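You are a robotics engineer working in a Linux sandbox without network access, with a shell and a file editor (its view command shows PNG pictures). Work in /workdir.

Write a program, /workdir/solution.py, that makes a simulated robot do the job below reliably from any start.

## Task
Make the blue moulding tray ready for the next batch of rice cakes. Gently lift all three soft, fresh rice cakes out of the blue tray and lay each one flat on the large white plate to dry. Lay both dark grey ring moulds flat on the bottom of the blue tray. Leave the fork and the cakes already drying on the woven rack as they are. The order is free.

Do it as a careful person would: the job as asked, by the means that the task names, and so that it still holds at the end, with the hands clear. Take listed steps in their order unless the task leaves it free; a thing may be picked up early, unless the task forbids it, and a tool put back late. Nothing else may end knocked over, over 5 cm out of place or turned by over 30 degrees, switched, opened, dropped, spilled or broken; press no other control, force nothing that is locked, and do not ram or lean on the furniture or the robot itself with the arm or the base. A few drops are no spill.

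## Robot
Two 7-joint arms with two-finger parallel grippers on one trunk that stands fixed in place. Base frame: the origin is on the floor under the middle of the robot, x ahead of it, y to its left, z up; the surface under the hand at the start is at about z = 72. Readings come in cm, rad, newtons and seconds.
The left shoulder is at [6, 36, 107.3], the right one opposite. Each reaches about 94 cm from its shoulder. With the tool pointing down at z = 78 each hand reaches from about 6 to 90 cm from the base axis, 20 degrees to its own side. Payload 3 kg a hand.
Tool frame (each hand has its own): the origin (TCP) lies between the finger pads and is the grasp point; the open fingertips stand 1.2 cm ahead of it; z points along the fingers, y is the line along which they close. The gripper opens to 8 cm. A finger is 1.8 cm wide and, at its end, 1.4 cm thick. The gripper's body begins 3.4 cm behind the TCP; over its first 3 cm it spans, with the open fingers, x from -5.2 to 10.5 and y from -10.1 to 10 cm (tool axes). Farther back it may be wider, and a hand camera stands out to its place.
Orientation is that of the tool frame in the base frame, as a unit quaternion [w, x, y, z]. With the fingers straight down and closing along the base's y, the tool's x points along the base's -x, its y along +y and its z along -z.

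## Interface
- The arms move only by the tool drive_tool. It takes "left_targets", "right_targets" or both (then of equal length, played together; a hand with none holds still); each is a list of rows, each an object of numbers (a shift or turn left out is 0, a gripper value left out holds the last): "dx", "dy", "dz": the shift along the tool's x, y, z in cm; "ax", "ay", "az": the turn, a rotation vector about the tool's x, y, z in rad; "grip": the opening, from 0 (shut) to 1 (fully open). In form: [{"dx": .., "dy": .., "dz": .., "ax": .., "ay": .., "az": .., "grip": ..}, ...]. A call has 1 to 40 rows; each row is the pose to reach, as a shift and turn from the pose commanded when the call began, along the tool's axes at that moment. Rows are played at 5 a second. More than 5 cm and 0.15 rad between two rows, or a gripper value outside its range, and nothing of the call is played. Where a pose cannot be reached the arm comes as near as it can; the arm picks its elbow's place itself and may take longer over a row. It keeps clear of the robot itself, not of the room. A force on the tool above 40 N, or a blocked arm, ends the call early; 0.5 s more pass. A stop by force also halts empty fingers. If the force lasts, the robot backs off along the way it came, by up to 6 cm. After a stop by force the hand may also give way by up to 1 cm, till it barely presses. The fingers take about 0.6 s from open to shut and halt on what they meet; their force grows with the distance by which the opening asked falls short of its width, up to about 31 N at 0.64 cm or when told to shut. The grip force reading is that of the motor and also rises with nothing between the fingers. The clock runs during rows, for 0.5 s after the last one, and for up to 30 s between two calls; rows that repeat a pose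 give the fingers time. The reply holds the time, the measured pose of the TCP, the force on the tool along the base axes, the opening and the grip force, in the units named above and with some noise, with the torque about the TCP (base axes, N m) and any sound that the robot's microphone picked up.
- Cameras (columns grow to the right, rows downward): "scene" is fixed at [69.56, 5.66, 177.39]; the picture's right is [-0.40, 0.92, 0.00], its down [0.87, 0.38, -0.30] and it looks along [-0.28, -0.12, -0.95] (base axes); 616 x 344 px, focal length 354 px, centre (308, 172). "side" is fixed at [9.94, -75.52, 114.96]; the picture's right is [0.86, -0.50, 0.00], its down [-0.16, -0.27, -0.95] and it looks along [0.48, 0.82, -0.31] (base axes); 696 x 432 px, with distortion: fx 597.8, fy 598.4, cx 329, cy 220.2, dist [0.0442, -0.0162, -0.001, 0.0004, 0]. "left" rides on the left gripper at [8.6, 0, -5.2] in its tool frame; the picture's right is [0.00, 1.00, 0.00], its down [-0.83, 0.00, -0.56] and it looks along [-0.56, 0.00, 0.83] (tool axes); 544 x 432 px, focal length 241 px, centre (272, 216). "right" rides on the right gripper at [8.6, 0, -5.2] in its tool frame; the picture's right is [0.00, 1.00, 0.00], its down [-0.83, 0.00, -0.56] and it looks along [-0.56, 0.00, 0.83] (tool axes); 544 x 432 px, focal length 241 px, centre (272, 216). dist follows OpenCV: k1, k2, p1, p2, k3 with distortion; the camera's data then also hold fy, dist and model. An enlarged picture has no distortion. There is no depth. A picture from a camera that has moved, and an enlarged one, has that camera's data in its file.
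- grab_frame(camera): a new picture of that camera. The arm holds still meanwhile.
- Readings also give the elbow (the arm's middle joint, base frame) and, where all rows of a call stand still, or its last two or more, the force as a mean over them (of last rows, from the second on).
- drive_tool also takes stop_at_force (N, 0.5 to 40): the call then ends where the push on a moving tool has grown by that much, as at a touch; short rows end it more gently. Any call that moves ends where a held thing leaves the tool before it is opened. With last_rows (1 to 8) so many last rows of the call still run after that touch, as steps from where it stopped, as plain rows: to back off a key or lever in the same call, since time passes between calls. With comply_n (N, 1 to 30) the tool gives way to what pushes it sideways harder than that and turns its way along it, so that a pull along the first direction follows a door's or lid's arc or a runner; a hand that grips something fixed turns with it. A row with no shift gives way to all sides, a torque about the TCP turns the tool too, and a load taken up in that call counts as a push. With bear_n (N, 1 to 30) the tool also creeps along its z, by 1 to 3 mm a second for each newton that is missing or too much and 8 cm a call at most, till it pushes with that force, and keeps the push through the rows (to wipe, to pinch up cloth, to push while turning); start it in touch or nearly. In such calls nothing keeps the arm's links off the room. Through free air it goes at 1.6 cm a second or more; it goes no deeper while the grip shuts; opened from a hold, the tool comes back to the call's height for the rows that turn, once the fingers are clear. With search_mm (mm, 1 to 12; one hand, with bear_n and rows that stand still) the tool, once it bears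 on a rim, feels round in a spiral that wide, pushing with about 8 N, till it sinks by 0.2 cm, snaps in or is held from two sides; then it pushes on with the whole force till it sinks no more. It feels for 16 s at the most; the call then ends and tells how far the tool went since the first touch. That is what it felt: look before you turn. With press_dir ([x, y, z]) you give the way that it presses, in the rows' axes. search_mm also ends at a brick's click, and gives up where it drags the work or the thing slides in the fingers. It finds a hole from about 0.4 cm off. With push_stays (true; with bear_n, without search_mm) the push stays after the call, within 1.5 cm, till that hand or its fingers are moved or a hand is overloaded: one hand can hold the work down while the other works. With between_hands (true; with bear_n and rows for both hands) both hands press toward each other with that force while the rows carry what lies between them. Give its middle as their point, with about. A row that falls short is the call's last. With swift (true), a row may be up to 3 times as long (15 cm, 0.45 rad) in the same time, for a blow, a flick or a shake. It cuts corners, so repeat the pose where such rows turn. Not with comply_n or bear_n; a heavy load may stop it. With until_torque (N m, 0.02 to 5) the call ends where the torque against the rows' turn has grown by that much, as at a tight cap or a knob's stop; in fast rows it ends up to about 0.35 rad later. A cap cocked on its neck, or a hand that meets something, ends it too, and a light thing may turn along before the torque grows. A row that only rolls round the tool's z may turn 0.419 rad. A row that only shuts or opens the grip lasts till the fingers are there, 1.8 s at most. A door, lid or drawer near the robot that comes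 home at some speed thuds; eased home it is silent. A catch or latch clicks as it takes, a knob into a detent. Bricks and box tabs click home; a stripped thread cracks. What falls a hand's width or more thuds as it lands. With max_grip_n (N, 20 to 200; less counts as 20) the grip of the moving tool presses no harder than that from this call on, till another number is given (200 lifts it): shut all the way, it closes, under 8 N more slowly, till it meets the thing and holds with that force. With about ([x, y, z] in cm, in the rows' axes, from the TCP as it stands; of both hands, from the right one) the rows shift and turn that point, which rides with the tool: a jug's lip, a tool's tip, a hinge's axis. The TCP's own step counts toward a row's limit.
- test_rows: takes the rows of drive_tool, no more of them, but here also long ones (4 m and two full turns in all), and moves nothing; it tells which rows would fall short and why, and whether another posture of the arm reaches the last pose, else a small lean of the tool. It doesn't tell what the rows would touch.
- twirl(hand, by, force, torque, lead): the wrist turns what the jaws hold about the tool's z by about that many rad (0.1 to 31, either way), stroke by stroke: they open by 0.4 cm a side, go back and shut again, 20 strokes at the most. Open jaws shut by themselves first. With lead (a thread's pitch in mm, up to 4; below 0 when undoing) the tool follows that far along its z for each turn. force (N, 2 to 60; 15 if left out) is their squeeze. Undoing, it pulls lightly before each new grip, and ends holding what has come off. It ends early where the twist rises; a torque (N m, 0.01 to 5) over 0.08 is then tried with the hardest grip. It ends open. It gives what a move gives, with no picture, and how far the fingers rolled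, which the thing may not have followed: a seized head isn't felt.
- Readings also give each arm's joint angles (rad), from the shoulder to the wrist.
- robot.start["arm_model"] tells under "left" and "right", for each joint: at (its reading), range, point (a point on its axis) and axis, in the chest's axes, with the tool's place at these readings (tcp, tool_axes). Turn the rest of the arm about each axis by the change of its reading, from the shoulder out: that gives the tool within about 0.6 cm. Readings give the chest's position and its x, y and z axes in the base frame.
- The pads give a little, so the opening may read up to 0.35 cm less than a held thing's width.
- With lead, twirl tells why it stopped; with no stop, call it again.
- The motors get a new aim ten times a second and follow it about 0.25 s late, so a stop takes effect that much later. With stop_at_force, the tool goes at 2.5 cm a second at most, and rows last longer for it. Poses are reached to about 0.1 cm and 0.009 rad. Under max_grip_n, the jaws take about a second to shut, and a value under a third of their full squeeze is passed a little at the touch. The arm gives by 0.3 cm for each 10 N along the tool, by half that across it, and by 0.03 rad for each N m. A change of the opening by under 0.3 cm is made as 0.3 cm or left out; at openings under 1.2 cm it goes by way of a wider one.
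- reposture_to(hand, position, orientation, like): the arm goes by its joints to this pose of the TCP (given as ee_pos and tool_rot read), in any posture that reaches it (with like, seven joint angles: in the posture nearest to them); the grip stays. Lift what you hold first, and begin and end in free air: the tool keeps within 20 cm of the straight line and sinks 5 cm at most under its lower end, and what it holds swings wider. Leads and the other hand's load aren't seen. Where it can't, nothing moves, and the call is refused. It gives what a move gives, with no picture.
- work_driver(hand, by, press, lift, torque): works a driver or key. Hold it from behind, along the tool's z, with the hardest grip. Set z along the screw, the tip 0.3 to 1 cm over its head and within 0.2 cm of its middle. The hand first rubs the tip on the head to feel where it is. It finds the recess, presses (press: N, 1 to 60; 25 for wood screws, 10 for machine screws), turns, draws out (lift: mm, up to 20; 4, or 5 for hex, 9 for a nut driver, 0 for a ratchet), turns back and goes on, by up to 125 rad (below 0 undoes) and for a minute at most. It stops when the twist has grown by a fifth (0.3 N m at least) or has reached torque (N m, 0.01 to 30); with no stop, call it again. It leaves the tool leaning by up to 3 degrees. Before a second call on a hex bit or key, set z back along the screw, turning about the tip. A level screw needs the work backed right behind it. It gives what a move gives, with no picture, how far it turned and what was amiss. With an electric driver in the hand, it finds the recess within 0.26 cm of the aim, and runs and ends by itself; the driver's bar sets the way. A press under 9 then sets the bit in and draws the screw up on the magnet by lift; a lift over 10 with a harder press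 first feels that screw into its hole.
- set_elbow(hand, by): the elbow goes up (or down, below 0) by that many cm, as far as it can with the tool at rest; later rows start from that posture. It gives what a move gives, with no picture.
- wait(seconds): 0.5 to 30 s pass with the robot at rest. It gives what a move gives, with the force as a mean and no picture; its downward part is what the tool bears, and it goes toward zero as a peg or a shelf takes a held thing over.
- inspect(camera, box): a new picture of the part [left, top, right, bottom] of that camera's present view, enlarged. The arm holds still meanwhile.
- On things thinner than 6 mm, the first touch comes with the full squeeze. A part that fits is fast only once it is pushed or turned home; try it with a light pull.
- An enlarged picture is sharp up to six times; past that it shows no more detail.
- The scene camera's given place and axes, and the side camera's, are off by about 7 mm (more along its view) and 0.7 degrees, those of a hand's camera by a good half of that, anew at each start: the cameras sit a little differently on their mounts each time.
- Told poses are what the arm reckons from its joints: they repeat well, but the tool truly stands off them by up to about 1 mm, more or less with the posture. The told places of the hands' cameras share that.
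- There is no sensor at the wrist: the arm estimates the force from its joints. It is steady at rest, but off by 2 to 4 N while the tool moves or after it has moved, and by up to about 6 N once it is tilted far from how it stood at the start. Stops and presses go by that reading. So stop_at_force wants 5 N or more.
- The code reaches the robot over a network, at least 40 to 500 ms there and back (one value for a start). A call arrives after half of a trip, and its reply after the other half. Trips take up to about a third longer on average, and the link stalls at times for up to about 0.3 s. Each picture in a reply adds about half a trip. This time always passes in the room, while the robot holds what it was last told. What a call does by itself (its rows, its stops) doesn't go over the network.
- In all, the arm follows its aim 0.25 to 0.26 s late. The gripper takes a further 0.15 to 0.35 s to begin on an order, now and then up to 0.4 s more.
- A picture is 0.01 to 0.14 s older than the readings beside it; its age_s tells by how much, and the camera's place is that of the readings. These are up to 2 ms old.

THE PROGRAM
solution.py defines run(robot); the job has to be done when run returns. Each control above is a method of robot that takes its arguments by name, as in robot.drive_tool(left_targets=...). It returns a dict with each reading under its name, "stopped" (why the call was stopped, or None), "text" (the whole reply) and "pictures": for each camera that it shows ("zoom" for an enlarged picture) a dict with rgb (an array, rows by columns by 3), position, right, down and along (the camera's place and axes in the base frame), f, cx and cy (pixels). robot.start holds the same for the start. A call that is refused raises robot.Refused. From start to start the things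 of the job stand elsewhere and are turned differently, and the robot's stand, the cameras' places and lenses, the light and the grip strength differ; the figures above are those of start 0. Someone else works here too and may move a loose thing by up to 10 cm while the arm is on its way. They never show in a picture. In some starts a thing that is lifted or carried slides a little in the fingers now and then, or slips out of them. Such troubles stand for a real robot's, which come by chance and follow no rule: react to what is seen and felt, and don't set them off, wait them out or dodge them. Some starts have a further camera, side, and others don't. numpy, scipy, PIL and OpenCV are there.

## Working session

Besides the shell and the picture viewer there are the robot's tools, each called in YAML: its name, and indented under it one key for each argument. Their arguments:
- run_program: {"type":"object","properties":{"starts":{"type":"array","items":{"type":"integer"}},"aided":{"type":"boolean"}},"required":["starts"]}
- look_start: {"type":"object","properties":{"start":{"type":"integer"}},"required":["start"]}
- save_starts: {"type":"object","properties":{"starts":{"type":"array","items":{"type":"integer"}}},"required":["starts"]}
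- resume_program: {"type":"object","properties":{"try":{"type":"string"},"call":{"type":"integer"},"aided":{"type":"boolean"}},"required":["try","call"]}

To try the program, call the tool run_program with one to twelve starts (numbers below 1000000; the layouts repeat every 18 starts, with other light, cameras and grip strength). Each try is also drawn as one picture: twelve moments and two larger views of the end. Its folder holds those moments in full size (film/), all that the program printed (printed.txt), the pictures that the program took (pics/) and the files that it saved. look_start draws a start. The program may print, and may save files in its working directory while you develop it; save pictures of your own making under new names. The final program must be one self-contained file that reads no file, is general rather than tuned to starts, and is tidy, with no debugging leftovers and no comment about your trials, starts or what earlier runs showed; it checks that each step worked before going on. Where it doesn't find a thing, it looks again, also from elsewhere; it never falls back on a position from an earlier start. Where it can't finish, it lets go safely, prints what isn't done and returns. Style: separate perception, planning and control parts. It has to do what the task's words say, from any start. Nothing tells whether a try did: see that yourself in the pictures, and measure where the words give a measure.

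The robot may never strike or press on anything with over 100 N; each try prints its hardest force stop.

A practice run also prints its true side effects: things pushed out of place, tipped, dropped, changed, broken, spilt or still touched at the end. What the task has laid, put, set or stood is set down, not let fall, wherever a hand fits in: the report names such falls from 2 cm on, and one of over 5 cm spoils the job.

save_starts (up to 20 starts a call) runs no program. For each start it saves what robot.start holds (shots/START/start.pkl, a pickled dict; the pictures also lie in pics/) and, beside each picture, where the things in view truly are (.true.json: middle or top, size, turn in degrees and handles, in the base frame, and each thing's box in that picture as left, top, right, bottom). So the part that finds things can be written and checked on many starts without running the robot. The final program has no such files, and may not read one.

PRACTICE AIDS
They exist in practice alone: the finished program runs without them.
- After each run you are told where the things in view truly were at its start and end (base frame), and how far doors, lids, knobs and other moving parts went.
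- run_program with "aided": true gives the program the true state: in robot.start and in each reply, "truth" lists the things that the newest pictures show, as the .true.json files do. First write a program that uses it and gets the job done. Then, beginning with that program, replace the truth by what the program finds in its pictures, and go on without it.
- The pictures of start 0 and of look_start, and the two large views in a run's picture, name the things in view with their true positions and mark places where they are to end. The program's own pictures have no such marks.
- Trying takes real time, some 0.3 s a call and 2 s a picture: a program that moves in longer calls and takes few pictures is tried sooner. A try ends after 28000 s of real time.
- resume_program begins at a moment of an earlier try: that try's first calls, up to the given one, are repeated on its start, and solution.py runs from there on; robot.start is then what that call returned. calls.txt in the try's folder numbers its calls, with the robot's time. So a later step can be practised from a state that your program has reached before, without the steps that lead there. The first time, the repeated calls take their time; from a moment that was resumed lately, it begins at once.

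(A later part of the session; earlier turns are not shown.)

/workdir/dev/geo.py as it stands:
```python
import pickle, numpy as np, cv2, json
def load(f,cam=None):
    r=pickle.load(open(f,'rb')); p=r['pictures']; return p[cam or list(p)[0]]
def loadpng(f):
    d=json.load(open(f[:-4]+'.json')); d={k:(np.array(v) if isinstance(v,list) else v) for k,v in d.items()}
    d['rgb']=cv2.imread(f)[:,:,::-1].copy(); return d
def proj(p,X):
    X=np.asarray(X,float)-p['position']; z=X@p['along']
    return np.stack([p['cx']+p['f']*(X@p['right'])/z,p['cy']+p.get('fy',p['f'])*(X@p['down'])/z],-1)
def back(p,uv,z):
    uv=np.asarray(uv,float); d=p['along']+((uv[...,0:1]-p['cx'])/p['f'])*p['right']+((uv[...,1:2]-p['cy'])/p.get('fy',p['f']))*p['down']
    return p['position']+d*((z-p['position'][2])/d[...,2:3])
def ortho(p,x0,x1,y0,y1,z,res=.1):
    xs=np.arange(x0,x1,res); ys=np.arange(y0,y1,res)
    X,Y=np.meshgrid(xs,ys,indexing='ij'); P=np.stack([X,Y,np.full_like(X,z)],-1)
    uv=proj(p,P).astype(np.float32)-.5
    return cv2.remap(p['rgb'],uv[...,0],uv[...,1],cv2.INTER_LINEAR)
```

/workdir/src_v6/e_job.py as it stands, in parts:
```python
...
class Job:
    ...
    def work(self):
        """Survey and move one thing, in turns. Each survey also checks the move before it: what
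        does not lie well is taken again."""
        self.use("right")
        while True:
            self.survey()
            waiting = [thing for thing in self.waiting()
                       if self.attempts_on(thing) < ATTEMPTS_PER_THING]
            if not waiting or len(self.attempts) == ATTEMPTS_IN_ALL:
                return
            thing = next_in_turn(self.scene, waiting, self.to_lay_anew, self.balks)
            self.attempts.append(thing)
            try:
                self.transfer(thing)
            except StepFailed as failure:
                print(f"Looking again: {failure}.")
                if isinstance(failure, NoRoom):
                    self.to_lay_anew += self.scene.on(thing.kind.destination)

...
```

View /tmp/o152a.png

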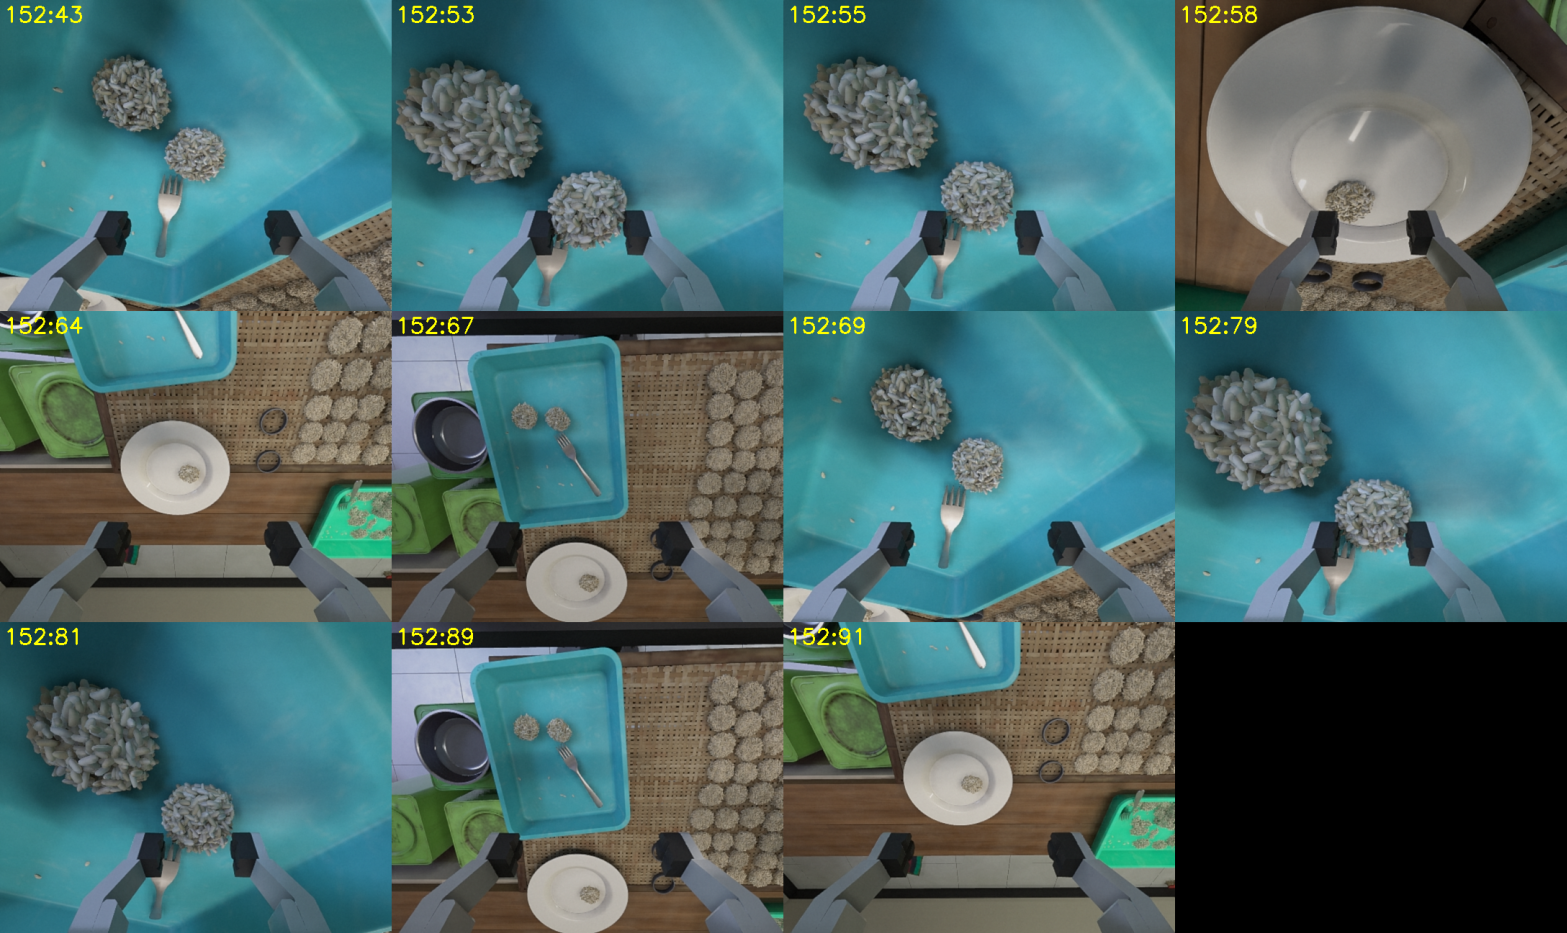

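View /tmp/o152b.png

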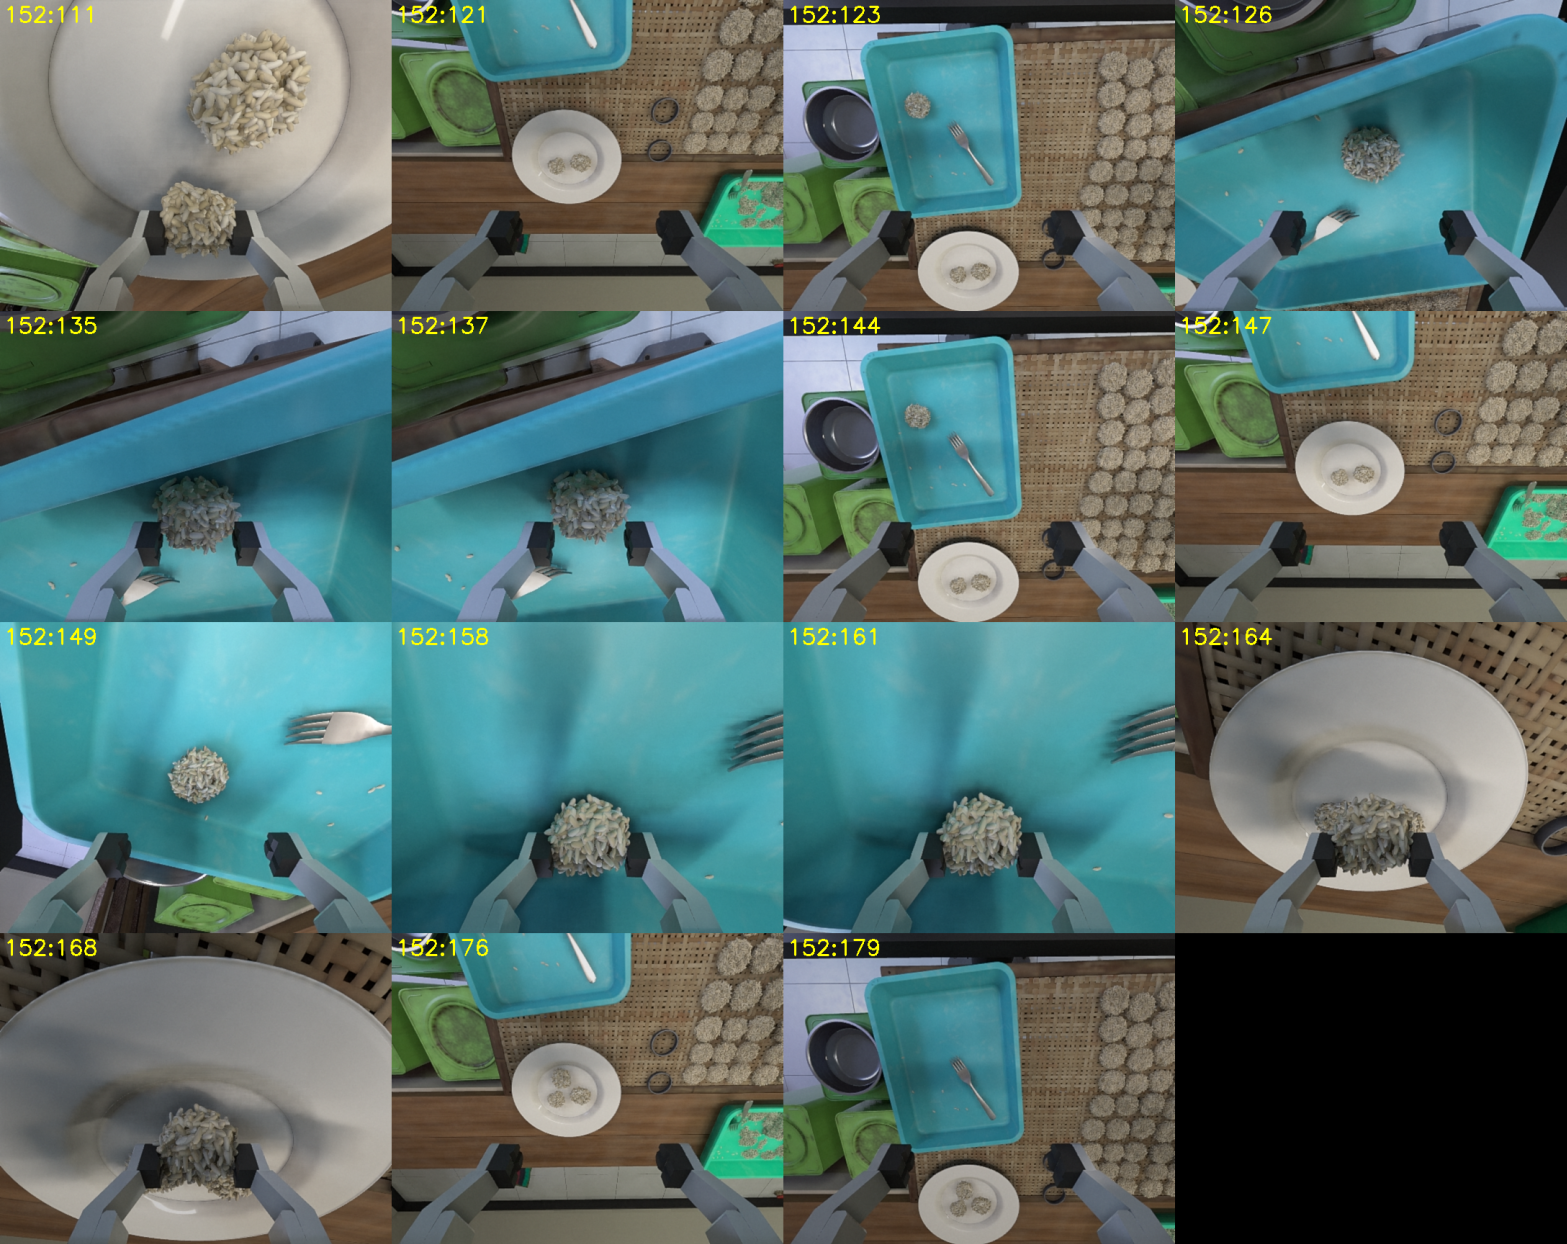

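View /tmp/o157.png

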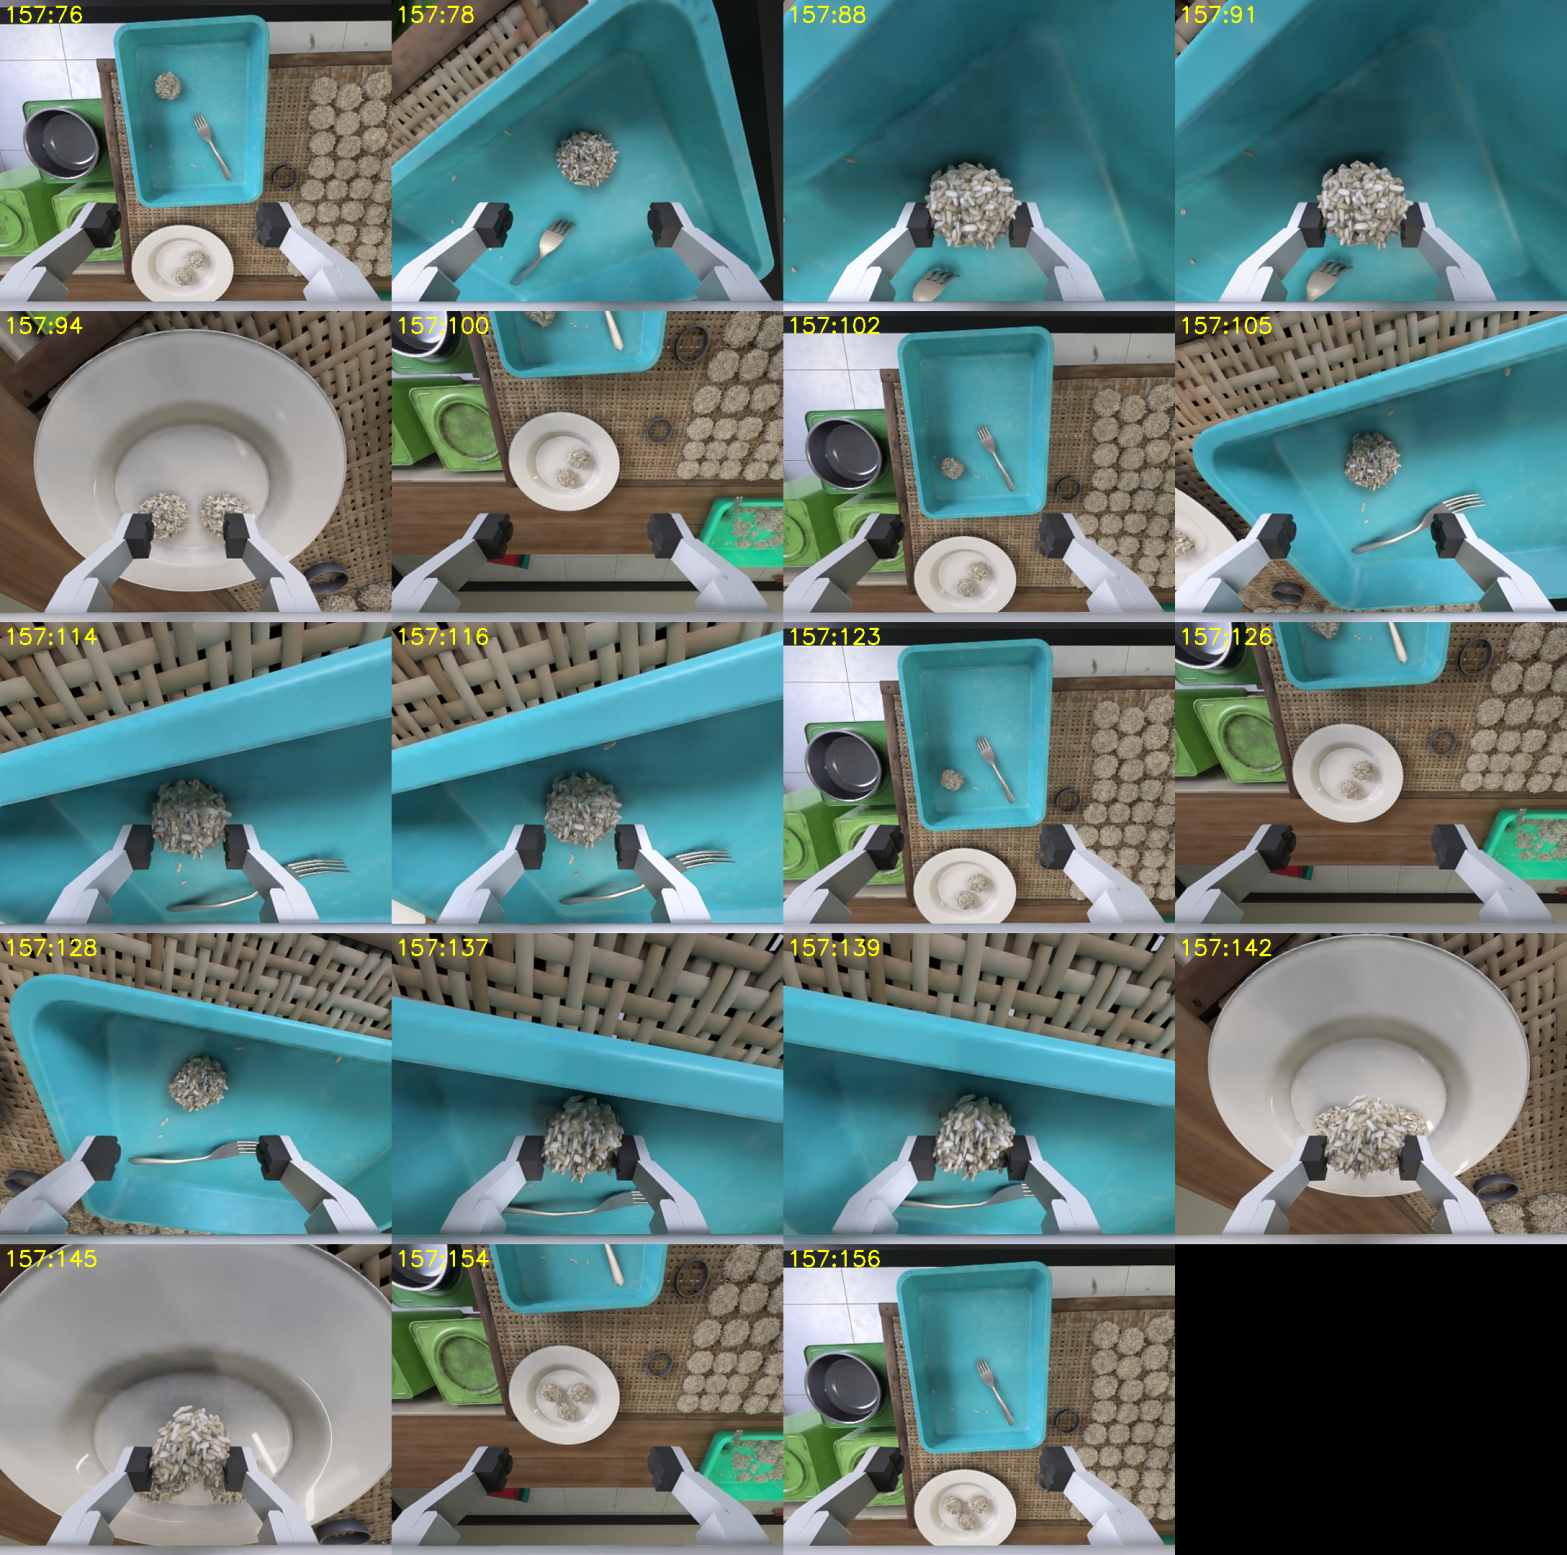

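```bash
cd /workdir && cat src/b_perception.py
```

```text
# ---------------------------------------------------------------------------- perception

OUTLINE_BLUR = 0.6


def blur(image, sigma):
    return cv2.GaussianBlur(image.astype(np.float32), (0, 0), sigma)


def disc(radius, step):
    return cv2.getStructuringElement(cv2.MORPH_ELLIPSE, (2 * round(radius / step) + 1,) * 2)


def lookup(image, pixels):
    """Interpolated values of an image at pixel places given in an array of rows by columns."""
    return cv2.remap(image, (pixels - 0.5).astype(np.float32), None, cv2.INTER_LINEAR)


def tool_pixels(picture, points, mount_error):
    """Where points of the tool frame show in a hand camera's picture."""
    local = (points - CAMERA_PLACE - mount_error) @ CAMERA_AXES.T
    return picture["f"] * local[..., :2] / local[..., 2:] + [picture["cx"], picture["cy"]]


def measure_mount_error(picture, opening):
    """How far the camera truly sits from its told place, from the outline of the dark finger
    pads. Gives the shift in the tool frame and the quality of the match."""
    inner, outer = opening / 2 + 0.05, opening / 2 + 0.94
    shoulder, front, back, low, high = opening / 2 + 0.82, 0.88, -0.82, 0.93, -0.59
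    edges = np.array([[(front, outer, low), (front, outer, high)],
                      [(front, shoulder, high), (back, shoulder, high)],
                      [(front, inner, low), (front, outer, low)],
                      [(back, shoulder, high), (back, inner, high)]])
    edges = np.concatenate([edges, edges * [1, -1, 1]])
    pads = np.repeat([[front, opening / 2 + 0.5, high], [front, -opening / 2 - 0.5, high]], 4, 0)
    ends = tool_pixels(picture, edges, 0)
    normals = (ends[:, 1] - ends[:, 0])[:, ::-1] * [-1, 1]
    normals /= np.linalg.norm(normals, axis=1, keepdims=True)
    normals *= np.sign(((ends[:, 0] - tool_pixels(picture, pads, 0)) * normals).sum(1))[:, None]
    shares = np.linspace(0.12, 0.88, 10)[:, None]
    points = (edges[:, :1] + shares * (edges[:, 1:] - edges[:, :1])).reshape(-1, 3)
    normals = np.repeat(normals, len(shares), 0)
    light = np.log(blur(picture["rgb"].max(2), 0.8) + 10)

    def match(shifts, gap, gain):
        pixels = tool_pixels(picture, points, shifts[:, None])
        rise = lookup(light, pixels + gap * normals) - lookup(light, pixels - gap * normals)
        return np.tanh(gain * rise).mean(1)

    ticks = np.arange(-1.4, 1.41, 0.1)
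    shifts = np.array(list(product(ticks, ticks, ticks)))
    rough = shifts[np.argmax(match(shifts, 2.5, 2.0))]
    fine = minimize(lambda shift: -match(shift[None], 1.2, 0.7)[0], rough, method="Nelder-Mead",
                    options={"initial_simplex": rough + 0.04 * np.eye(4, 3), "xatol": 0.003})
    return fine.x, -fine.fun


class View:
    """A hand camera's picture, as feature images that are read at points of the room."""

    def __init__(self, picture, mount_error, opening, holding=False):
        self.picture, self.mount_error = picture, mount_error
        self.axes = np.array([picture["right"], picture["down"], picture["along"]], float)
        self.position = picture["position"] + (CAMERA_AXES @ mount_error) @ self.axes
        red, green, blue = np.moveaxis(np.log(blur(picture["rgb"], 1.0) + 12), 2, 0)
        self.light = np.log(blur(picture["rgb"].mean(2), 0.6) + 12)
        self.blue = np.minimum(green, blue) - red - 3 * np.maximum(green - blue - 0.08, 0)
        self.green = green - np.maximum(red, blue)
        self.cool = blue - red
        self.white = np.minimum(np.minimum(red, green), blue)
        self.uncovered = self._uncovered(opening, holding)

    def _uncovered(self, opening, holding):
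        """The part of the picture that neither the hand nor its load hides."""
        mask = np.zeros(self.light.shape, np.uint8)
        mask[2:int(0.915 * len(mask)), 2:-2] = 1
        levels = [(1.3, 1.1, -0.2, 1.7), (-0.8, 1.1, -0.2, 1.8), (-3.5, 1.5, 0.6, 3.2)]
        solids = [[(x * half, side * (opening / 2 + y), z)
                   for z, half, *span in pair for x in (1, -1) for y in span]
                  for side in (1, -1) for pair in (levels[:2], levels[1:])]
        if holding:
            solids.append(np.concatenate([at_height(3.3 * circle(16), z) for z in (-0.7, 2.0)]))
        for solid in solids:
            pixels = tool_pixels(self.picture, np.array(solid), self.mount_error)
            cv2.fillConvexPoly(mask, cv2.convexHull(np.round(pixels).astype(np.int32)), 0)
        return mask

    def pixels(self, points):
        local = (points - self.position) @ self.axes.T
        pixels = self.picture["f"] * local[..., :2] / np.maximum(local[..., 2:], 1e-3)
        return np.clip(pixels + [self.picture["cx"], self.picture["cy"]], 0, self.light.shape[::-1])

    def sees(self, points):
        """Which points of the room are in sight."""
        columns, rows = np.moveaxis(self.pixels(points).astype(int), -1, 0)
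        return np.pad(self.uncovered, (0, 1))[rows, columns] > 0

    def read(self, feature, xy, z):
        """A feature's values at points (rows by columns) of height z, and which are in sight."""
        points = at_height(xy, z)
        return lookup(feature, self.pixels(points)), self.sees(points)

    def slant(self, xy, z):
        """Sideways run of the line of sight for each cm of height."""
        return (xy - self.position[:2]) / (self.position[2] - z)

    def footprint(self, half, step):
        """A grid over the piece of the work top that the camera looks at."""
        ahead = self.axes[2] - 0.2 * self.axes[1]
        middle = self.position + ahead * (RACK_Z - self.position[2]) / ahead[2]
        return grid(middle[:2], half, step)

    def scale(self, xy, z):
        """Pixels for each cm at a place."""
        return self.picture["f"] / max((at_height(xy, z) - self.position) @ self.axes[2], 5.0)

    def grain(self, scale):
        """Feature image of rice grains: how much the light varies in the direction in which it
        varies least, so that the edges of shadows do not count."""
        down, across = np.gradient(blur(self.light, 0.05 * scale))
        a, b, c = (blur(term, 0.2 * scale) for term in (down ** 2, across ** 2, down * across))
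        return scale * np.sqrt(np.maximum(a + b - np.hypot(a - b, 2 * c), 0))


def edge_offsets(view, feature, points, normals, z, reach, least):
    """Where the feature falls most steeply along each normal, and whether it falls by least.
    Also tells which of these lines are in sight."""
    steps = np.linspace(-reach, reach, 41)
    values, seen = view.read(feature, points[:, None] + steps[:, None] * normals[:, None], z)
    values = cv2.blur(values, (3, 1))
    fall = np.maximum(values[:, :-4] - values[:, 4:], 0)
    near_peak = np.abs(np.arange(fall.shape[1]) - fall.argmax(1)[:, None]) <= 3
    weights = fall ** 2 * near_peak + 1e-12
    offsets = (weights * steps[2:-2]).sum(1) / weights.sum(1)
    seen = seen.all(1)
    return offsets, seen & (fall.max(1) > least), seen


def robust_solve(terms, offsets, found, tolerance, stiffness=0.01):
    """Least squares that ignores stray offsets. Gives the solution and the rows that agree."""
    weights = found.astype(float)
    damping = np.diag(np.broadcast_to(stiffness, terms.shape[1]))
    for scale in (8, 4, 2, 1.4, 1, 1):
        solution = np.linalg.solve(terms.T * weights @ terms + damping, terms.T * weights @ offsets)
        misses = offsets - terms @ solution
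        weights = found / (1 + (misses / (scale * tolerance)) ** 2) ** 2
    return solution, found & (np.abs(misses) < 2 * tolerance)


def shifted(values, radius, count, step):
    """Copies of a map that hold the values found at this radius, one for each direction."""
    return np.array([np.roll(values, tuple(-np.round(radius * way / step).astype(int)), (0, 1))
                     for way in circle(count)])


def peaks(score, xy, least, spacing):
    """Places of the highest scores, best first, at least a spacing apart."""
    score, places = score.copy(), []
    while score.max() > least:
        places.append(xy[np.unravel_index(score.argmax(), score.shape)])
        score[distance(xy, places[-1]) < spacing] = least
    return places


def track_tray(view, tray):
    """The tray's pose refined on its edges, or None if the edges in sight are not there."""
    for span in (1.5, 0.8):
        points, normals = tray.outline()
        offsets, found, seen = edge_offsets(view, view.blue, points, normals, TRAY_RIM_Z,
                                            span, 0.05)
        arms = points - tray.xy
        turn = (arms[:, 0] * normals[:, 1] - arms[:, 1] * normals[:, 0]) / 10
        rise = (view.slant(points, TRAY_RIM_Z) * normals).sum(1)
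        change, agree = robust_solve(np.column_stack([normals, turn, rise]), offsets, found, 0.15,
                                     [2.0, 2.0, 2.0, 5.0])
        if agree.sum() < max(0.6 * seen.sum(), 8):
            return None
        tray = Tray(tray.xy + change[:2], tray.yaw + change[2] / 10)
    return tray


def find_tray(view):
    """The tray: a blue rectangle of the right size, wholly in sight."""
    step = 0.3
    xy = view.footprint(50, step)
    blue, seen = view.read(view.blue, xy, TRAY_RIM_Z)
    mask = cv2.morphologyEx(((blue > 0.3) & seen).astype(np.uint8), cv2.MORPH_OPEN, np.ones((3, 3)))
    count, labels, stats, _ = cv2.connectedComponentsWithStats(mask)
    if count < 2:
        return None
    patch = xy[labels == 1 + stats[1:, cv2.CC_STAT_AREA].argmax()].astype(np.float32)
    centre, size, degrees = cv2.minAreaRect(patch)
    if np.abs(np.sort(size)[::-1] - 2 * TRAY_HALF).max() > 2.5:
        return None
    return track_tray(view, Tray(np.array(centre), np.radians(degrees + 90 * (size[1] > size[0]))))


def track_plate(view, plate):
    """The plate's place refined on its outline, or None if the outline is not there."""
    normals = circle(96)
    for span in (1.5, 1.0):
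        points = plate.xy + PLATE_RADIUS * normals
        offsets, found, seen = edge_offsets(view, view.white, points, normals, PLATE_RIM_Z,
                                            span, 0.06)
        rise = (view.slant(points, PLATE_RIM_Z) * normals).sum(1)
        change, agree = robust_solve(np.column_stack([normals, rise]), offsets, found, 0.2,
                                     [0.3, 0.3, 0.5])
        if agree.sum() < max(0.6 * seen.sum(), 20) or abs(change[2]) > 1.2:
            return None
        plate = Plate(plate.xy + change[:2])
    return plate


def find_plate(view):
    """The plate: a disc of the right size that is whiter than what lies round it."""
    step = 0.5
    xy = view.footprint(60, step)
    white, seen = view.read(view.white, xy, PLATE_RIM_Z)
    inner, outer = (shifted(white, PLATE_RADIUS + d, 48, step) for d in (-0.9, 0.9))
    both = np.logical_and(*(shifted(seen, PLATE_RADIUS + d, 48, step) for d in (-0.9, 0.9)))
    score = (np.tanh((inner - outer) / 0.3) * both).sum(0) / np.maximum(both.sum(0), 22)
    plates = (track_plate(view, Plate(place)) for place in peaks(score, xy, 0.5, 4)[:3])
    return next(filter(None, plates), None)


FIND_DISH = {"tray": find_tray, "plate": find_plate}


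def support_map(view, scene, support, step):
    """A grid over a support, the height of its ground, and the cells that show that support."""
    if support == "rack":
        xy, ground = view.footprint(min(50, 1.6 * (view.position[2] - RACK_Z)), step), RACK_Z
    else:
        centre = scene.dishes[support].xy
        xy, ground = grid(centre, 22, step), scene.ground(support, centre)
    level = ground + 0.7
    shows = view.sees(at_height(xy, level))
    for name, dish in scene.dishes.items():
        inset = dish.inset(xy - view.slant(xy, level) * (dish.rim_z - level))
        shows &= inset > 0.7 if name == support else (inset < -0.3) | (support == "tray")
    return xy, ground, shows


def cake_feature(view, support, place, z):
    """The feature in which rice stands out from this support, and by how much at least."""
    scale = view.scale(place, z)
    if support == "tray":
        return -view.blue, 0.3
    if support == "plate":
        return np.log(view.grain(scale) + 0.02) - 6 * blur(view.cool, 0.15 * scale), 1.2
    evenly_light = cv2.morphologyEx(view.light, cv2.MORPH_OPEN, disc(0.9, 1 / scale))
    return blur(view.cool + 0.25 * evenly_light, 0.15 * scale), 0.2


def ring_feature(view, support):
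    """The feature in which a ring stands out from this support, and by how much at least."""
    if support == "tray":
        return -view.blue, 0.12
    if support == "plate":
        return -view.white, 0.3
    return view.cool, 0.05


def refine(view, scene, kind, support, xy):
    """A thing measured on its outline near a place, or None if no such outline is there."""
    level = scene.ground(support, xy) + kind.waist
    if kind is CAKE:
        feature, contrast = cake_feature(view, support, xy, level)
        half_height, least, enough = 0.35, 0.12 * contrast, 0.6
    else:
        feature, contrast = ring_feature(view, support)
        half_height, least, enough = RING.height / 2, 0.4 * contrast, 0.45
    normals = circle(48)
    oval = unit(2 * np.arctan2(normals[:, 1], normals[:, 0]))
    terms = np.column_stack([normals, np.ones(len(normals)), oval])
    for span in (1.0, 0.7, 0.7):
        smear = half_height * np.abs(normals @ view.slant(xy, level))
        points = xy + (kind.radius + smear)[:, None] * normals
        offsets, found, _ = edge_offsets(view, feature, points, normals, level, span, least)
        change, agree = robust_solve(terms, offsets, found, 0.18, [0.1, 0.1, 0.3, 2.0, 2.0])
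        xy = xy + change[:2]
    if agree.mean() < enough:
        return None
    return Thing(kind, support, xy, scene.ground(support, xy), agree.mean())


def cake_places(view, scene, support):
    """Middles of discs of rice. In a dish they stand out from the whole of it; on the patchy
    weave of the rack only from what lies next to them."""
    step = 0.2
    xy, ground, shows = support_map(view, scene, support, step)
    if not shows.any():
        return []
    feature, contrast = cake_feature(view, support, xy[shows].mean(0), ground)
    values = view.read(feature, xy, ground + CAKE.waist)[0]
    if support != "rack":
        rice = blur(shows & (values > np.percentile(values[shows], 35) + contrast), 0.25 / step)
        depth = step * cv2.distanceTransform((rice > 0.5).astype(np.uint8), cv2.DIST_L2, 5)
        return peaks(np.where(depth < 4.5, blur(depth, 0.3 / step), 0), xy, 1.4, 3.6)
    radii = CAKE.radius - 0.6, CAKE.radius + 0.7
    inner, outer = (shifted(values, radius, 24, step) for radius in radii)
    both = np.logical_and(*(shifted(shows, radius, 24, step) for radius in radii))
    falls = np.clip((np.minimum(inner, blur(values, 3)) - outer) / contrast, -0.5, 1)
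    score = shows * (falls * both).sum(0) / np.maximum(both.sum(0), 14)
    return peaks(blur(score, 1), xy, 0.48, 4)


def ring_places(view, scene, support):
    """Middles of grey circles that differ from the support both inside and outside."""
    step = 0.2
    xy, ground, shows = support_map(view, scene, support, step)
    feature, contrast = ring_feature(view, support)
    level = ground + RING.waist
    values = blur(view.read(feature, xy, level)[0], 0.6)
    shows &= view.read(view.green, xy, level)[0] < 0.12
    radius = RING.radius - RING_WALL / 2
    wall, inner, outer = (shifted(values, radius + d, 20, step) for d in (0, -1.1, 1.1))
    standing_out = np.where(shifted(shows, radius, 20, step), wall - np.maximum(inner, outer), 0)
    return peaks(np.sort(standing_out, axis=0)[5:12].mean(0), xy, contrast, 4)


def find_things(view, scene, kind, support):
    """The things of one kind that a view shows on a support, the best seen first."""
    places = (cake_places if kind is CAKE else ring_places)(view, scene, support)
    candidates = filter(None, (refine(view, scene, kind, support, place) for place in places))
    things = []
    for thing in sorted(candidates, key=lambda thing: -thing.match):
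        if all(distance(thing.xy, other.xy) > 1.4 * kind.radius for other in things):
            things.append(thing)
    return things


def find_clutter(view, scene):
    """Top points of what else lies in the tray: the fork, but not loose grains."""
    step = 0.25
    xy, ground, shows = support_map(view, scene, "tray", step)
    blue = view.read(view.blue, xy, ground + 0.6)[0]
    mask = shows & (blue < 0.75 * cv2.morphologyEx(blue, cv2.MORPH_CLOSE, np.ones((17, 17))))
    for thing in scene.things:
        mask &= distance(xy, thing.xy) > thing.kind.radius + OUTLINE_BLUR
    _, labels, stats, _ = cv2.connectedComponentsWithStats(mask.astype(np.uint8))
    mask &= stats[labels, cv2.CC_STAT_AREA] * step ** 2 > 3.5
    return at_height(xy[mask], ground + 1.5)


def observe(view, scene, support, kinds):
    """Add what a view shows on a support to the scene. Gives the things seen."""
    things = [thing for kind in kinds for thing in find_things(view, scene, kind, support)]
    scene.add(things)
    if support == "tray":
        out_of_sight = scene.clutter[~view.sees(scene.clutter)]
        scene.clutter = np.concatenate([find_clutter(view, scene), out_of_sight])
    return things


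def read_scene(views):
    """The scene that some views show. Where they differ on a dish, the nearer view counts."""
    scene = Scene()
    for name, find in FIND_DISH.items():
        sightings = {distance(view.position, dish.xy): dish
                     for view, dish in zip(views, map(find, views)) if dish}
        if sightings:
            scene.dishes[name] = sightings[min(sightings)]
    for name, dish in scene.dishes.items():
        for view in sorted(views, key=lambda view: -distance(view.position, dish.xy)):
            observe(view, scene, name, (CAKE, RING))
    rings = [ring for view in views for ring in find_things(view, scene, RING, "rack")]
    for ring in sorted(rings, key=lambda ring: ring.match):
        scene.add([ring])
    scene.keep_best_seen()
    scene.drying = [place for view in views for place in cake_places(view, scene, "rack")]
    scene.trim_drying()
    return scene


def add_stray_cakes(views, scene, drying):
    """Add fresh cakes that have fallen onto the rack on the way from the tray to the plate.
    Drying holds the middles of the cakes that were on the rack at the outset."""
    way = np.linspace(scene.dishes["tray"].xy, scene.dishes["plate"].xy, 20)
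    strays = [cake for view in views for cake in find_things(view, scene, CAKE, "rack")
              if distance(way, cake.xy).min() < PLATE_RADIUS + CAKE.radius
              and all(distance(place, cake.xy) > CAKE.radius for place in drying)]
    for cake in sorted(strays, key=lambda cake: -cake.match):
        if len(scene.of_kind(CAKE)) < CAKE.count and not cake.among(scene.things):
            scene.add([cake])
    scene.trim_drying()


def missing(scene):
    """The names of what the job needs and the scene lacks."""
    return ([name for name in FIND_DISH if name not in scene.dishes]
            + [kind.name for kind in (CAKE, RING) if len(scene.of_kind(kind)) < kind.count])


def tray_stays(view, tray):
    """Whether, seen from close by, the blue ends where the tray's edge should be."""
    step = 0.5
    xy = grid(view.position, 22, step)
    blue, seen = view.read(view.blue, xy, TRAY_RIM_Z)
    slant = view.slant(xy, TRAY_RIM_Z)
    margin = 0.7 + 0.4 * np.linalg.norm(slant, axis=-1)
    at_rim, at_floor = tray.inset(xy), tray.inset(xy + slant * (TRAY_RIM_Z - TRAY_FLOOR_Z))
    lacking = (at_rim > margin) & (at_floor < TRAY_WALL_INSET) & (blue < 0.15)
    excess = (at_rim < -margin) & (at_floor < 0) & (blue > 0.3)
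    LOG("tray_stays", (seen & lacking).sum() * step ** 2, (seen & excess).sum() * step ** 2)  # DEV
    return (seen & (lacking | excess)).sum() * step ** 2 < 8


def plate_stays(view, plate):
    """Whether, seen from close by, the white ends where the plate's edge should be. The plate
    may stand a little askew, so a slanting view is given more leeway."""
    normals = circle(192)
    points = plate.xy + PLATE_RADIUS * normals
    leeway = 1 + np.abs((view.slant(points, PLATE_RIM_Z) * normals).sum(1, keepdims=True))
    _, found, seen = edge_offsets(view, view.white, points, leeway * normals, PLATE_RIM_Z,
                                  0.6, 0.06)
    LOG("plate outline", found.sum(), seen.sum())  # DEV
    return found.sum() >= 0.85 * seen.sum()


DISH_STAYS = {"tray": tray_stays, "plate": plate_stays}


def held_patch(view, feature, rows, columns):
    """The part of a feature image round the top of a cake between the fingers."""
    column, row = tool_pixels(view.picture, np.array([0.4, 0, 0.1]), view.mount_error).astype(int)
    return feature[row - rows:row + rows, column - columns:column + columns]


def shows_rice(view):
    """Whether grains of rice fill the space between the fingers."""
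    grain = view.grain(view.picture["f"] / np.linalg.norm(CAMERA_PLACE))
    LOG("grain", round(float(np.percentile(held_patch(view, grain, 20, 30), 25)), 2))  # DEV
    return np.percentile(held_patch(view, grain, 20, 30), 25) > 0.3


def shows_underside(view):
    """Whether a held cake is upside down. Its top is lumpy, while its underside is flat, with
    thin white grains in a tan ground."""
    fine, lumps, light, cool = (held_patch(view, feature, 20, 30).ravel() for feature in (
        view.light - blur(view.light, 1.5), blur(view.light, 3) - blur(view.light, 6),
        view.light - blur(view.light, 3), view.cool - blur(view.cool, 3)))
    LOG("under", round(float(fine.std() / lumps.std() * np.corrcoef(light, cool)[0, 1]), 2))  # DEV
    return fine.std() / lumps.std() * np.corrcoef(light, cool)[0, 1] > 1.4


def cake_slide(before, after):
    """How far the pattern of grains between the fingers has slid from one view to the next."""
    likeness = cv2.matchTemplate(held_patch(after, blur(after.light, 1.0), 50, 45),
                                 held_patch(before, blur(before.light, 1.0), 20, 30),
                                 cv2.TM_CCOEFF_NORMED)
    shift = np.unravel_index(likeness.argmax(), likeness.shape) - np.array(likeness.shape) // 2
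    pixels_per_cm = before.picture["f"] * CAMERA_PLACE[0] / (CAMERA_PLACE @ CAMERA_PLACE)
    LOG("NCC", round(float(likeness.max()), 2), shift)  # DEV
    return np.linalg.norm(shift) / pixels_per_cm
```

```bash
cd /workdir && cat dev/rp.py; ls dev; cat dev/hook.py; cat dev/build.sh; cat runs/047_start152/pics/053_right.json; ls runs | sed 's/_start.*//' | uniq -c | tr '\n' ' '
```

```text
"""replay helpers: the looks of a run with their readings"""
import sys,glob,re,ast,os; sys.path.insert(0,'/workdir/dev')
import geo,numpy as np
def LOG(*a): pass
exec(''.join(open(f).read() for f in sorted(glob.glob('/workdir/src/[a-e]_*.py'))))
np.set_printoptions(precision=2,suppress=True,linewidth=200)
def looks(d):
    fs=[f for f in sorted(glob.glob(d+'/pics/*.png')) if not os.path.basename(f).startswith('000')]
    L=open(d+'/log.txt').read().split('\n'); w={'l':8.,'r':8.}; out=[]; me={}
    for i,l in enumerate(L):
        m=re.match(r'\d+ t [\d.]+ ([lr]) .* w ([\d.]+) ',l)
        if m: w[m.group(1)]=float(m.group(2))
        m=re.match(r'(\d+) LOOK (\w+) (.*)',l)
        if m:
            h=m.group(2)[0]
            mm=re.search(r'measure_mount_error \(array\(\[(.*?)\]\), np.float64\((.*?)\)',L[i+1])
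            if mm: me.setdefault(h,[]).append((float(mm.group(2)),[float(x) for x in mm.group(1).split(',')]))
            out.append(dict(n=int(m.group(1)),side=m.group(2),w=w[h],truth=ast.literal_eval(m.group(3)),me=np.array(max(me[h])[1]) if h in me else None,nxt=L[i+1:i+4]))
    assert len(out)==len(fs),(d,len(out),len(fs))
    for o,f in zip(out,fs):
        o['f']=f; o['z']=geo.loadpng(f)['position'][2]
    for o in out:
        if o['me'] is None: o['me']=np.array(max(me[o['side'][0]])[1])
    return out
def view(o): return View(geo.loadpng(o['f']),o['me'],o['w'],o['w']<6.1)
build.sh
dry.pkl
dry.py
ed.py
ev2.py
ev_appr.py
ev_cakes.py
ev_close.py
ev_held.py
ev_plate.py
ev_rack.py
ev_scene.py
ev_under.py
ev_under2.py
ev_under3.py
exp_a.py
exp_b.py
exp_body.py
exp_dent.py
exp_flip.py
exp_grip.py
exp_hold.py
exp_tilt.py
exp_trace.py
exp_trace2.py
far.py
fault.py
fault2.py
fault3.py
geo.py
hook.py
lib.py
lifts.py
low_data.py
m.png
m2.png
mont.py
only_plate.py
ov.py
ov0.png
ov1.png
ov2.png
pics.py
rp.py
sh.py
sum.py
t1.py
t2.py
t3.py
t4.py
t5.py
t6.py
t7.py
t8.py
t9.py
tc.py
tcol.py
tfit.py
tp.py
tq.py
tr.py


# ---- dev hook
import pickle, traceback, time as _time
np.set_printoptions(precision=2, suppress=True, linewidth=200)
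_log = []
def LOG(*a):
    _log.append(' '.join(str(x) for x in a))
    with open('log.txt', 'a') as f: f.write(_log[-1] + '\n')
class _Spy:
    def __init__(s, r): s.r = r; s.n = 0; s.start = r.start; s.Refused = r.Refused
    def grab_frame(s, camera):
        s.n += 1; rep = s.r.grab_frame(camera=camera)
        t = [(x['name'][:5], x.get('centre', x.get('top'))) for x in rep.get('truth', []) if 'drying' not in x['name']]
        LOG(s.n, 'LOOK', camera, t)
        return rep
    def reposture_to(s, **k):
        s.n += 1; h = k['hand']
        try: rep = s.r.reposture_to(**k)
        except s.Refused as e:
            LOG(s.n, 'PRINT reposture refused', e); raise
        LOG('PRINT', s.n, 'reposture', rep['clock'], rep[h + '_ee_pos'], 'J', np.array(rep[h + '_joint angles']), rep['stopped']); return rep
    def drive_tool(s, **k):
        s.n += 1; rep = s.r.drive_tool(**k); h = 'left' if 'left_targets' in k else 'right'
        q = Rotation.from_quat(np.roll(rep[h + '_tool_rot'], -1)).as_matrix()
        a = Rotation.from_matrix(q * [-1, 1, -1]).as_euler('ZYX') * [1, -1, 1]
        LOG(s.n, 't', rep['clock'], h[0], len(k[h + '_targets']), {x: y for x, y in k.items() if 'targets' not in x} or '', rep[h + '_ee_pos'], a, 'F', rep[h + '_contact_force'], 'w', rep[h + '_width'], rep[h + '_finger_force'], 'J', np.array(rep[h + '_joint angles']), (rep['stopped'] or '')[:110], [l for l in rep['text'].split('\n') if 'sound' in l.lower() or 'short' in l.lower()] or '')
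        return rep
def _wrap(name, fmt):
    f = globals()[name]
    def g(*a, **k):
        t = _time.process_time(); r = f(*a, **k); LOG('  ', name, fmt(r, *a), 'cpu %.1f' % (_time.process_time() - t)); return r
    globals()[name] = g
_th = lambda ts: [(t.kind.name[:4], t.support, str(t.xy), round(float(t.match), 2)) for t in ts]
_wrap('read_scene', lambda r, *a: (r.dishes, _th(r.things)))
_wrap('plan_grasp', lambda r, *a: r)
_wrap('plan_set_down', lambda r, *a: r)
_wrap('plate_stays', lambda r, v, p: (r, p, track_plate(v, p)))
DISH_STAYS['plate'] = plate_stays
_wrap('measure_mount_error', lambda r, *a: r)
_obs = observe
def observe(view, scene, support, kinds):
    r = _obs(view, scene, support, kinds)
    if view.position[2] < 100: LOG('   observe', support, _th(r), len(scene.clutter))
    return r
_run = run
_print = print
def print(*a): LOG('PRINT', *a); _print(*a)
def run(robot):
    try: _run(_Spy(robot))
    except Exception:
        LOG(traceback.format_exc()); raise
_wrap('way_out', lambda r, *a: r)
#!/bin/bash
# build.sh [dev-hook files...]: final file when no hook is given
cd /workdir
if [ $# -eq 0 ]; then cat src/[a-e]_*.py | grep -v '# DEV$' > solution.py; else cat src/[a-e]_*.py "$@" > solution.py; fi
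python3 -m pyflakes solution.py 2>/dev/null; python3 -c "import ast;ast.parse(open('solution.py').read())"; wc -l solution.py
{"position": [27.82, -17.15, 80.11], "right": [-0.6796, 0.7336, 0.003], "down": [0.6096, 0.5625, 0.5585], "along": [0.4081, 0.3814, -0.8295], "f": 240.6, "cx": 272.0, "cy": 216.0, "age_s": 0.025}      1 002       1 003       1 004      12 005       3 006       1 007       8 008       2 009       6 010       7 011       6 012       1 013       1 014       1 015       6 016       1 017       1 018       3 019       4 020       1 021       8 022       9 023       9 024       1 025       3 026       2 027       2 028       3 029       1 030       6 031       8 032       5 033       9 034       9 035       2 036       9 037       9 038       1 039       1 040       1 041       1 042       1 043       1 044       1 045       9 046       9 047 
```

```bash
cd /workdir && grep -l "Looking again" runs/0[2-4]*/printed.txt | while read f; do echo "$f: $(grep 'Looking again' $f | sed 's/Looking again: //' | tr '\n' '|')"; done | cut -c1-260
```

```text
runs/020_start61/printed.txt: the rice cake slipped out of the hand.|the rice cake is not where it was laid.|the ring mould slipped out of the hand.|the ring mould slipped out of the hand.|
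runs/020_start62/printed.txt: the rice cake slipped out of the hand.|the rice cake slipped out of the hand.|the hand met something on its way down.|the hand met something on its way down.|the hand met something on its way down.|no way to take a rice cake.|no w
runs/020_start63/printed.txt: the rice cake slipped out of the hand.|the rice cake slipped out of the hand.|the hand met something on its way down.|the hand met something on its way down.|no way to take a rice cake.|no way to take a rice cake.|no way to take a
runs/020_start64/printed.txt: the rice cake slipped out of the hand.|the rice cake did not come up with the hand.|the rice cake could not be brought to the plate.|the rice cake did not come up with the hand.|the rice cake slipped out of the hand.|the ring moul
runs/021_start62/printed.txt: the hand met something on its way down.|the hand met something on its way down.|the hand met something on its way down.|there is no way to take the rice cake.|
runs/023_start81/printed.txt: the rice cake did not come up with the hand.|
runs/024_start90/printed.txt: the ring mould could not be brought to the tray.|
runs/024_start91/printed.txt: the rice cake did not come up with the hand.|the rice cake slipped out of the hand.|the rice cake did not come up with the hand.|
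runs/024_start94/printed.txt: the rice cake is not where it was laid.|the rice cake did not come up with the hand.|the rice cake did not come up with the hand.|there is no way to take the rice cake.|the hand met something on its way down.|there is no way to ta
runs/032_start98/printed.txt: the rice cake did not come up with the hand.|
runs/033_start100/printed.txt: the rice cake slipped on its way down.|the ring mould slipped on its way down.|
runs/033_start101/printed.txt: the rice cake slipped on its way down.|the ring mould slipped on its way down.|
runs/033_start102/printed.txt: the rice cake slipped on its way down.|the ring mould slipped on its way down.|
runs/033_start98/printed.txt: the rice cake slipped on its way down.|the rice cake did not come up with the hand.|the ring mould slipped on its way down.|
runs/033_start99/printed.txt: the rice cake slipped on its way down.|the ring mould slipped on its way down.|
runs/034_start114/printed.txt: the rice cake did not come up with the hand.|the rice cake did not come up with the hand.|
runs/035_start118/printed.txt: the rice cake slipped out of the hand.|the rice cake did not come up with the hand.|the hand met something on its way down.|the hand met something on its way down.|there is no way to take the rice cake.|
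runs/038_start133/printed.txt: the rice cake did not come up with the hand.|the rice cake did not come up with the hand.|
runs/038_start137/printed.txt: the plate is not to be found.|the plate is not to be found.|the rice cake did not come up with the hand.|the plate is not to be found.|the ring mould could not be brought to the tray.|the hand met something on its way down.|the h
runs/045_start137/printed.txt: injected.|
runs/047_start152/printed.txt: the rice cake slipped out of the hand.|the rice cake did not come up with the hand.|the rice cake did not come up with the hand.|
runs/047_start157/printed.txt: the rice cake slipped out of the hand.|the rice cake did not come up with the hand.|
```

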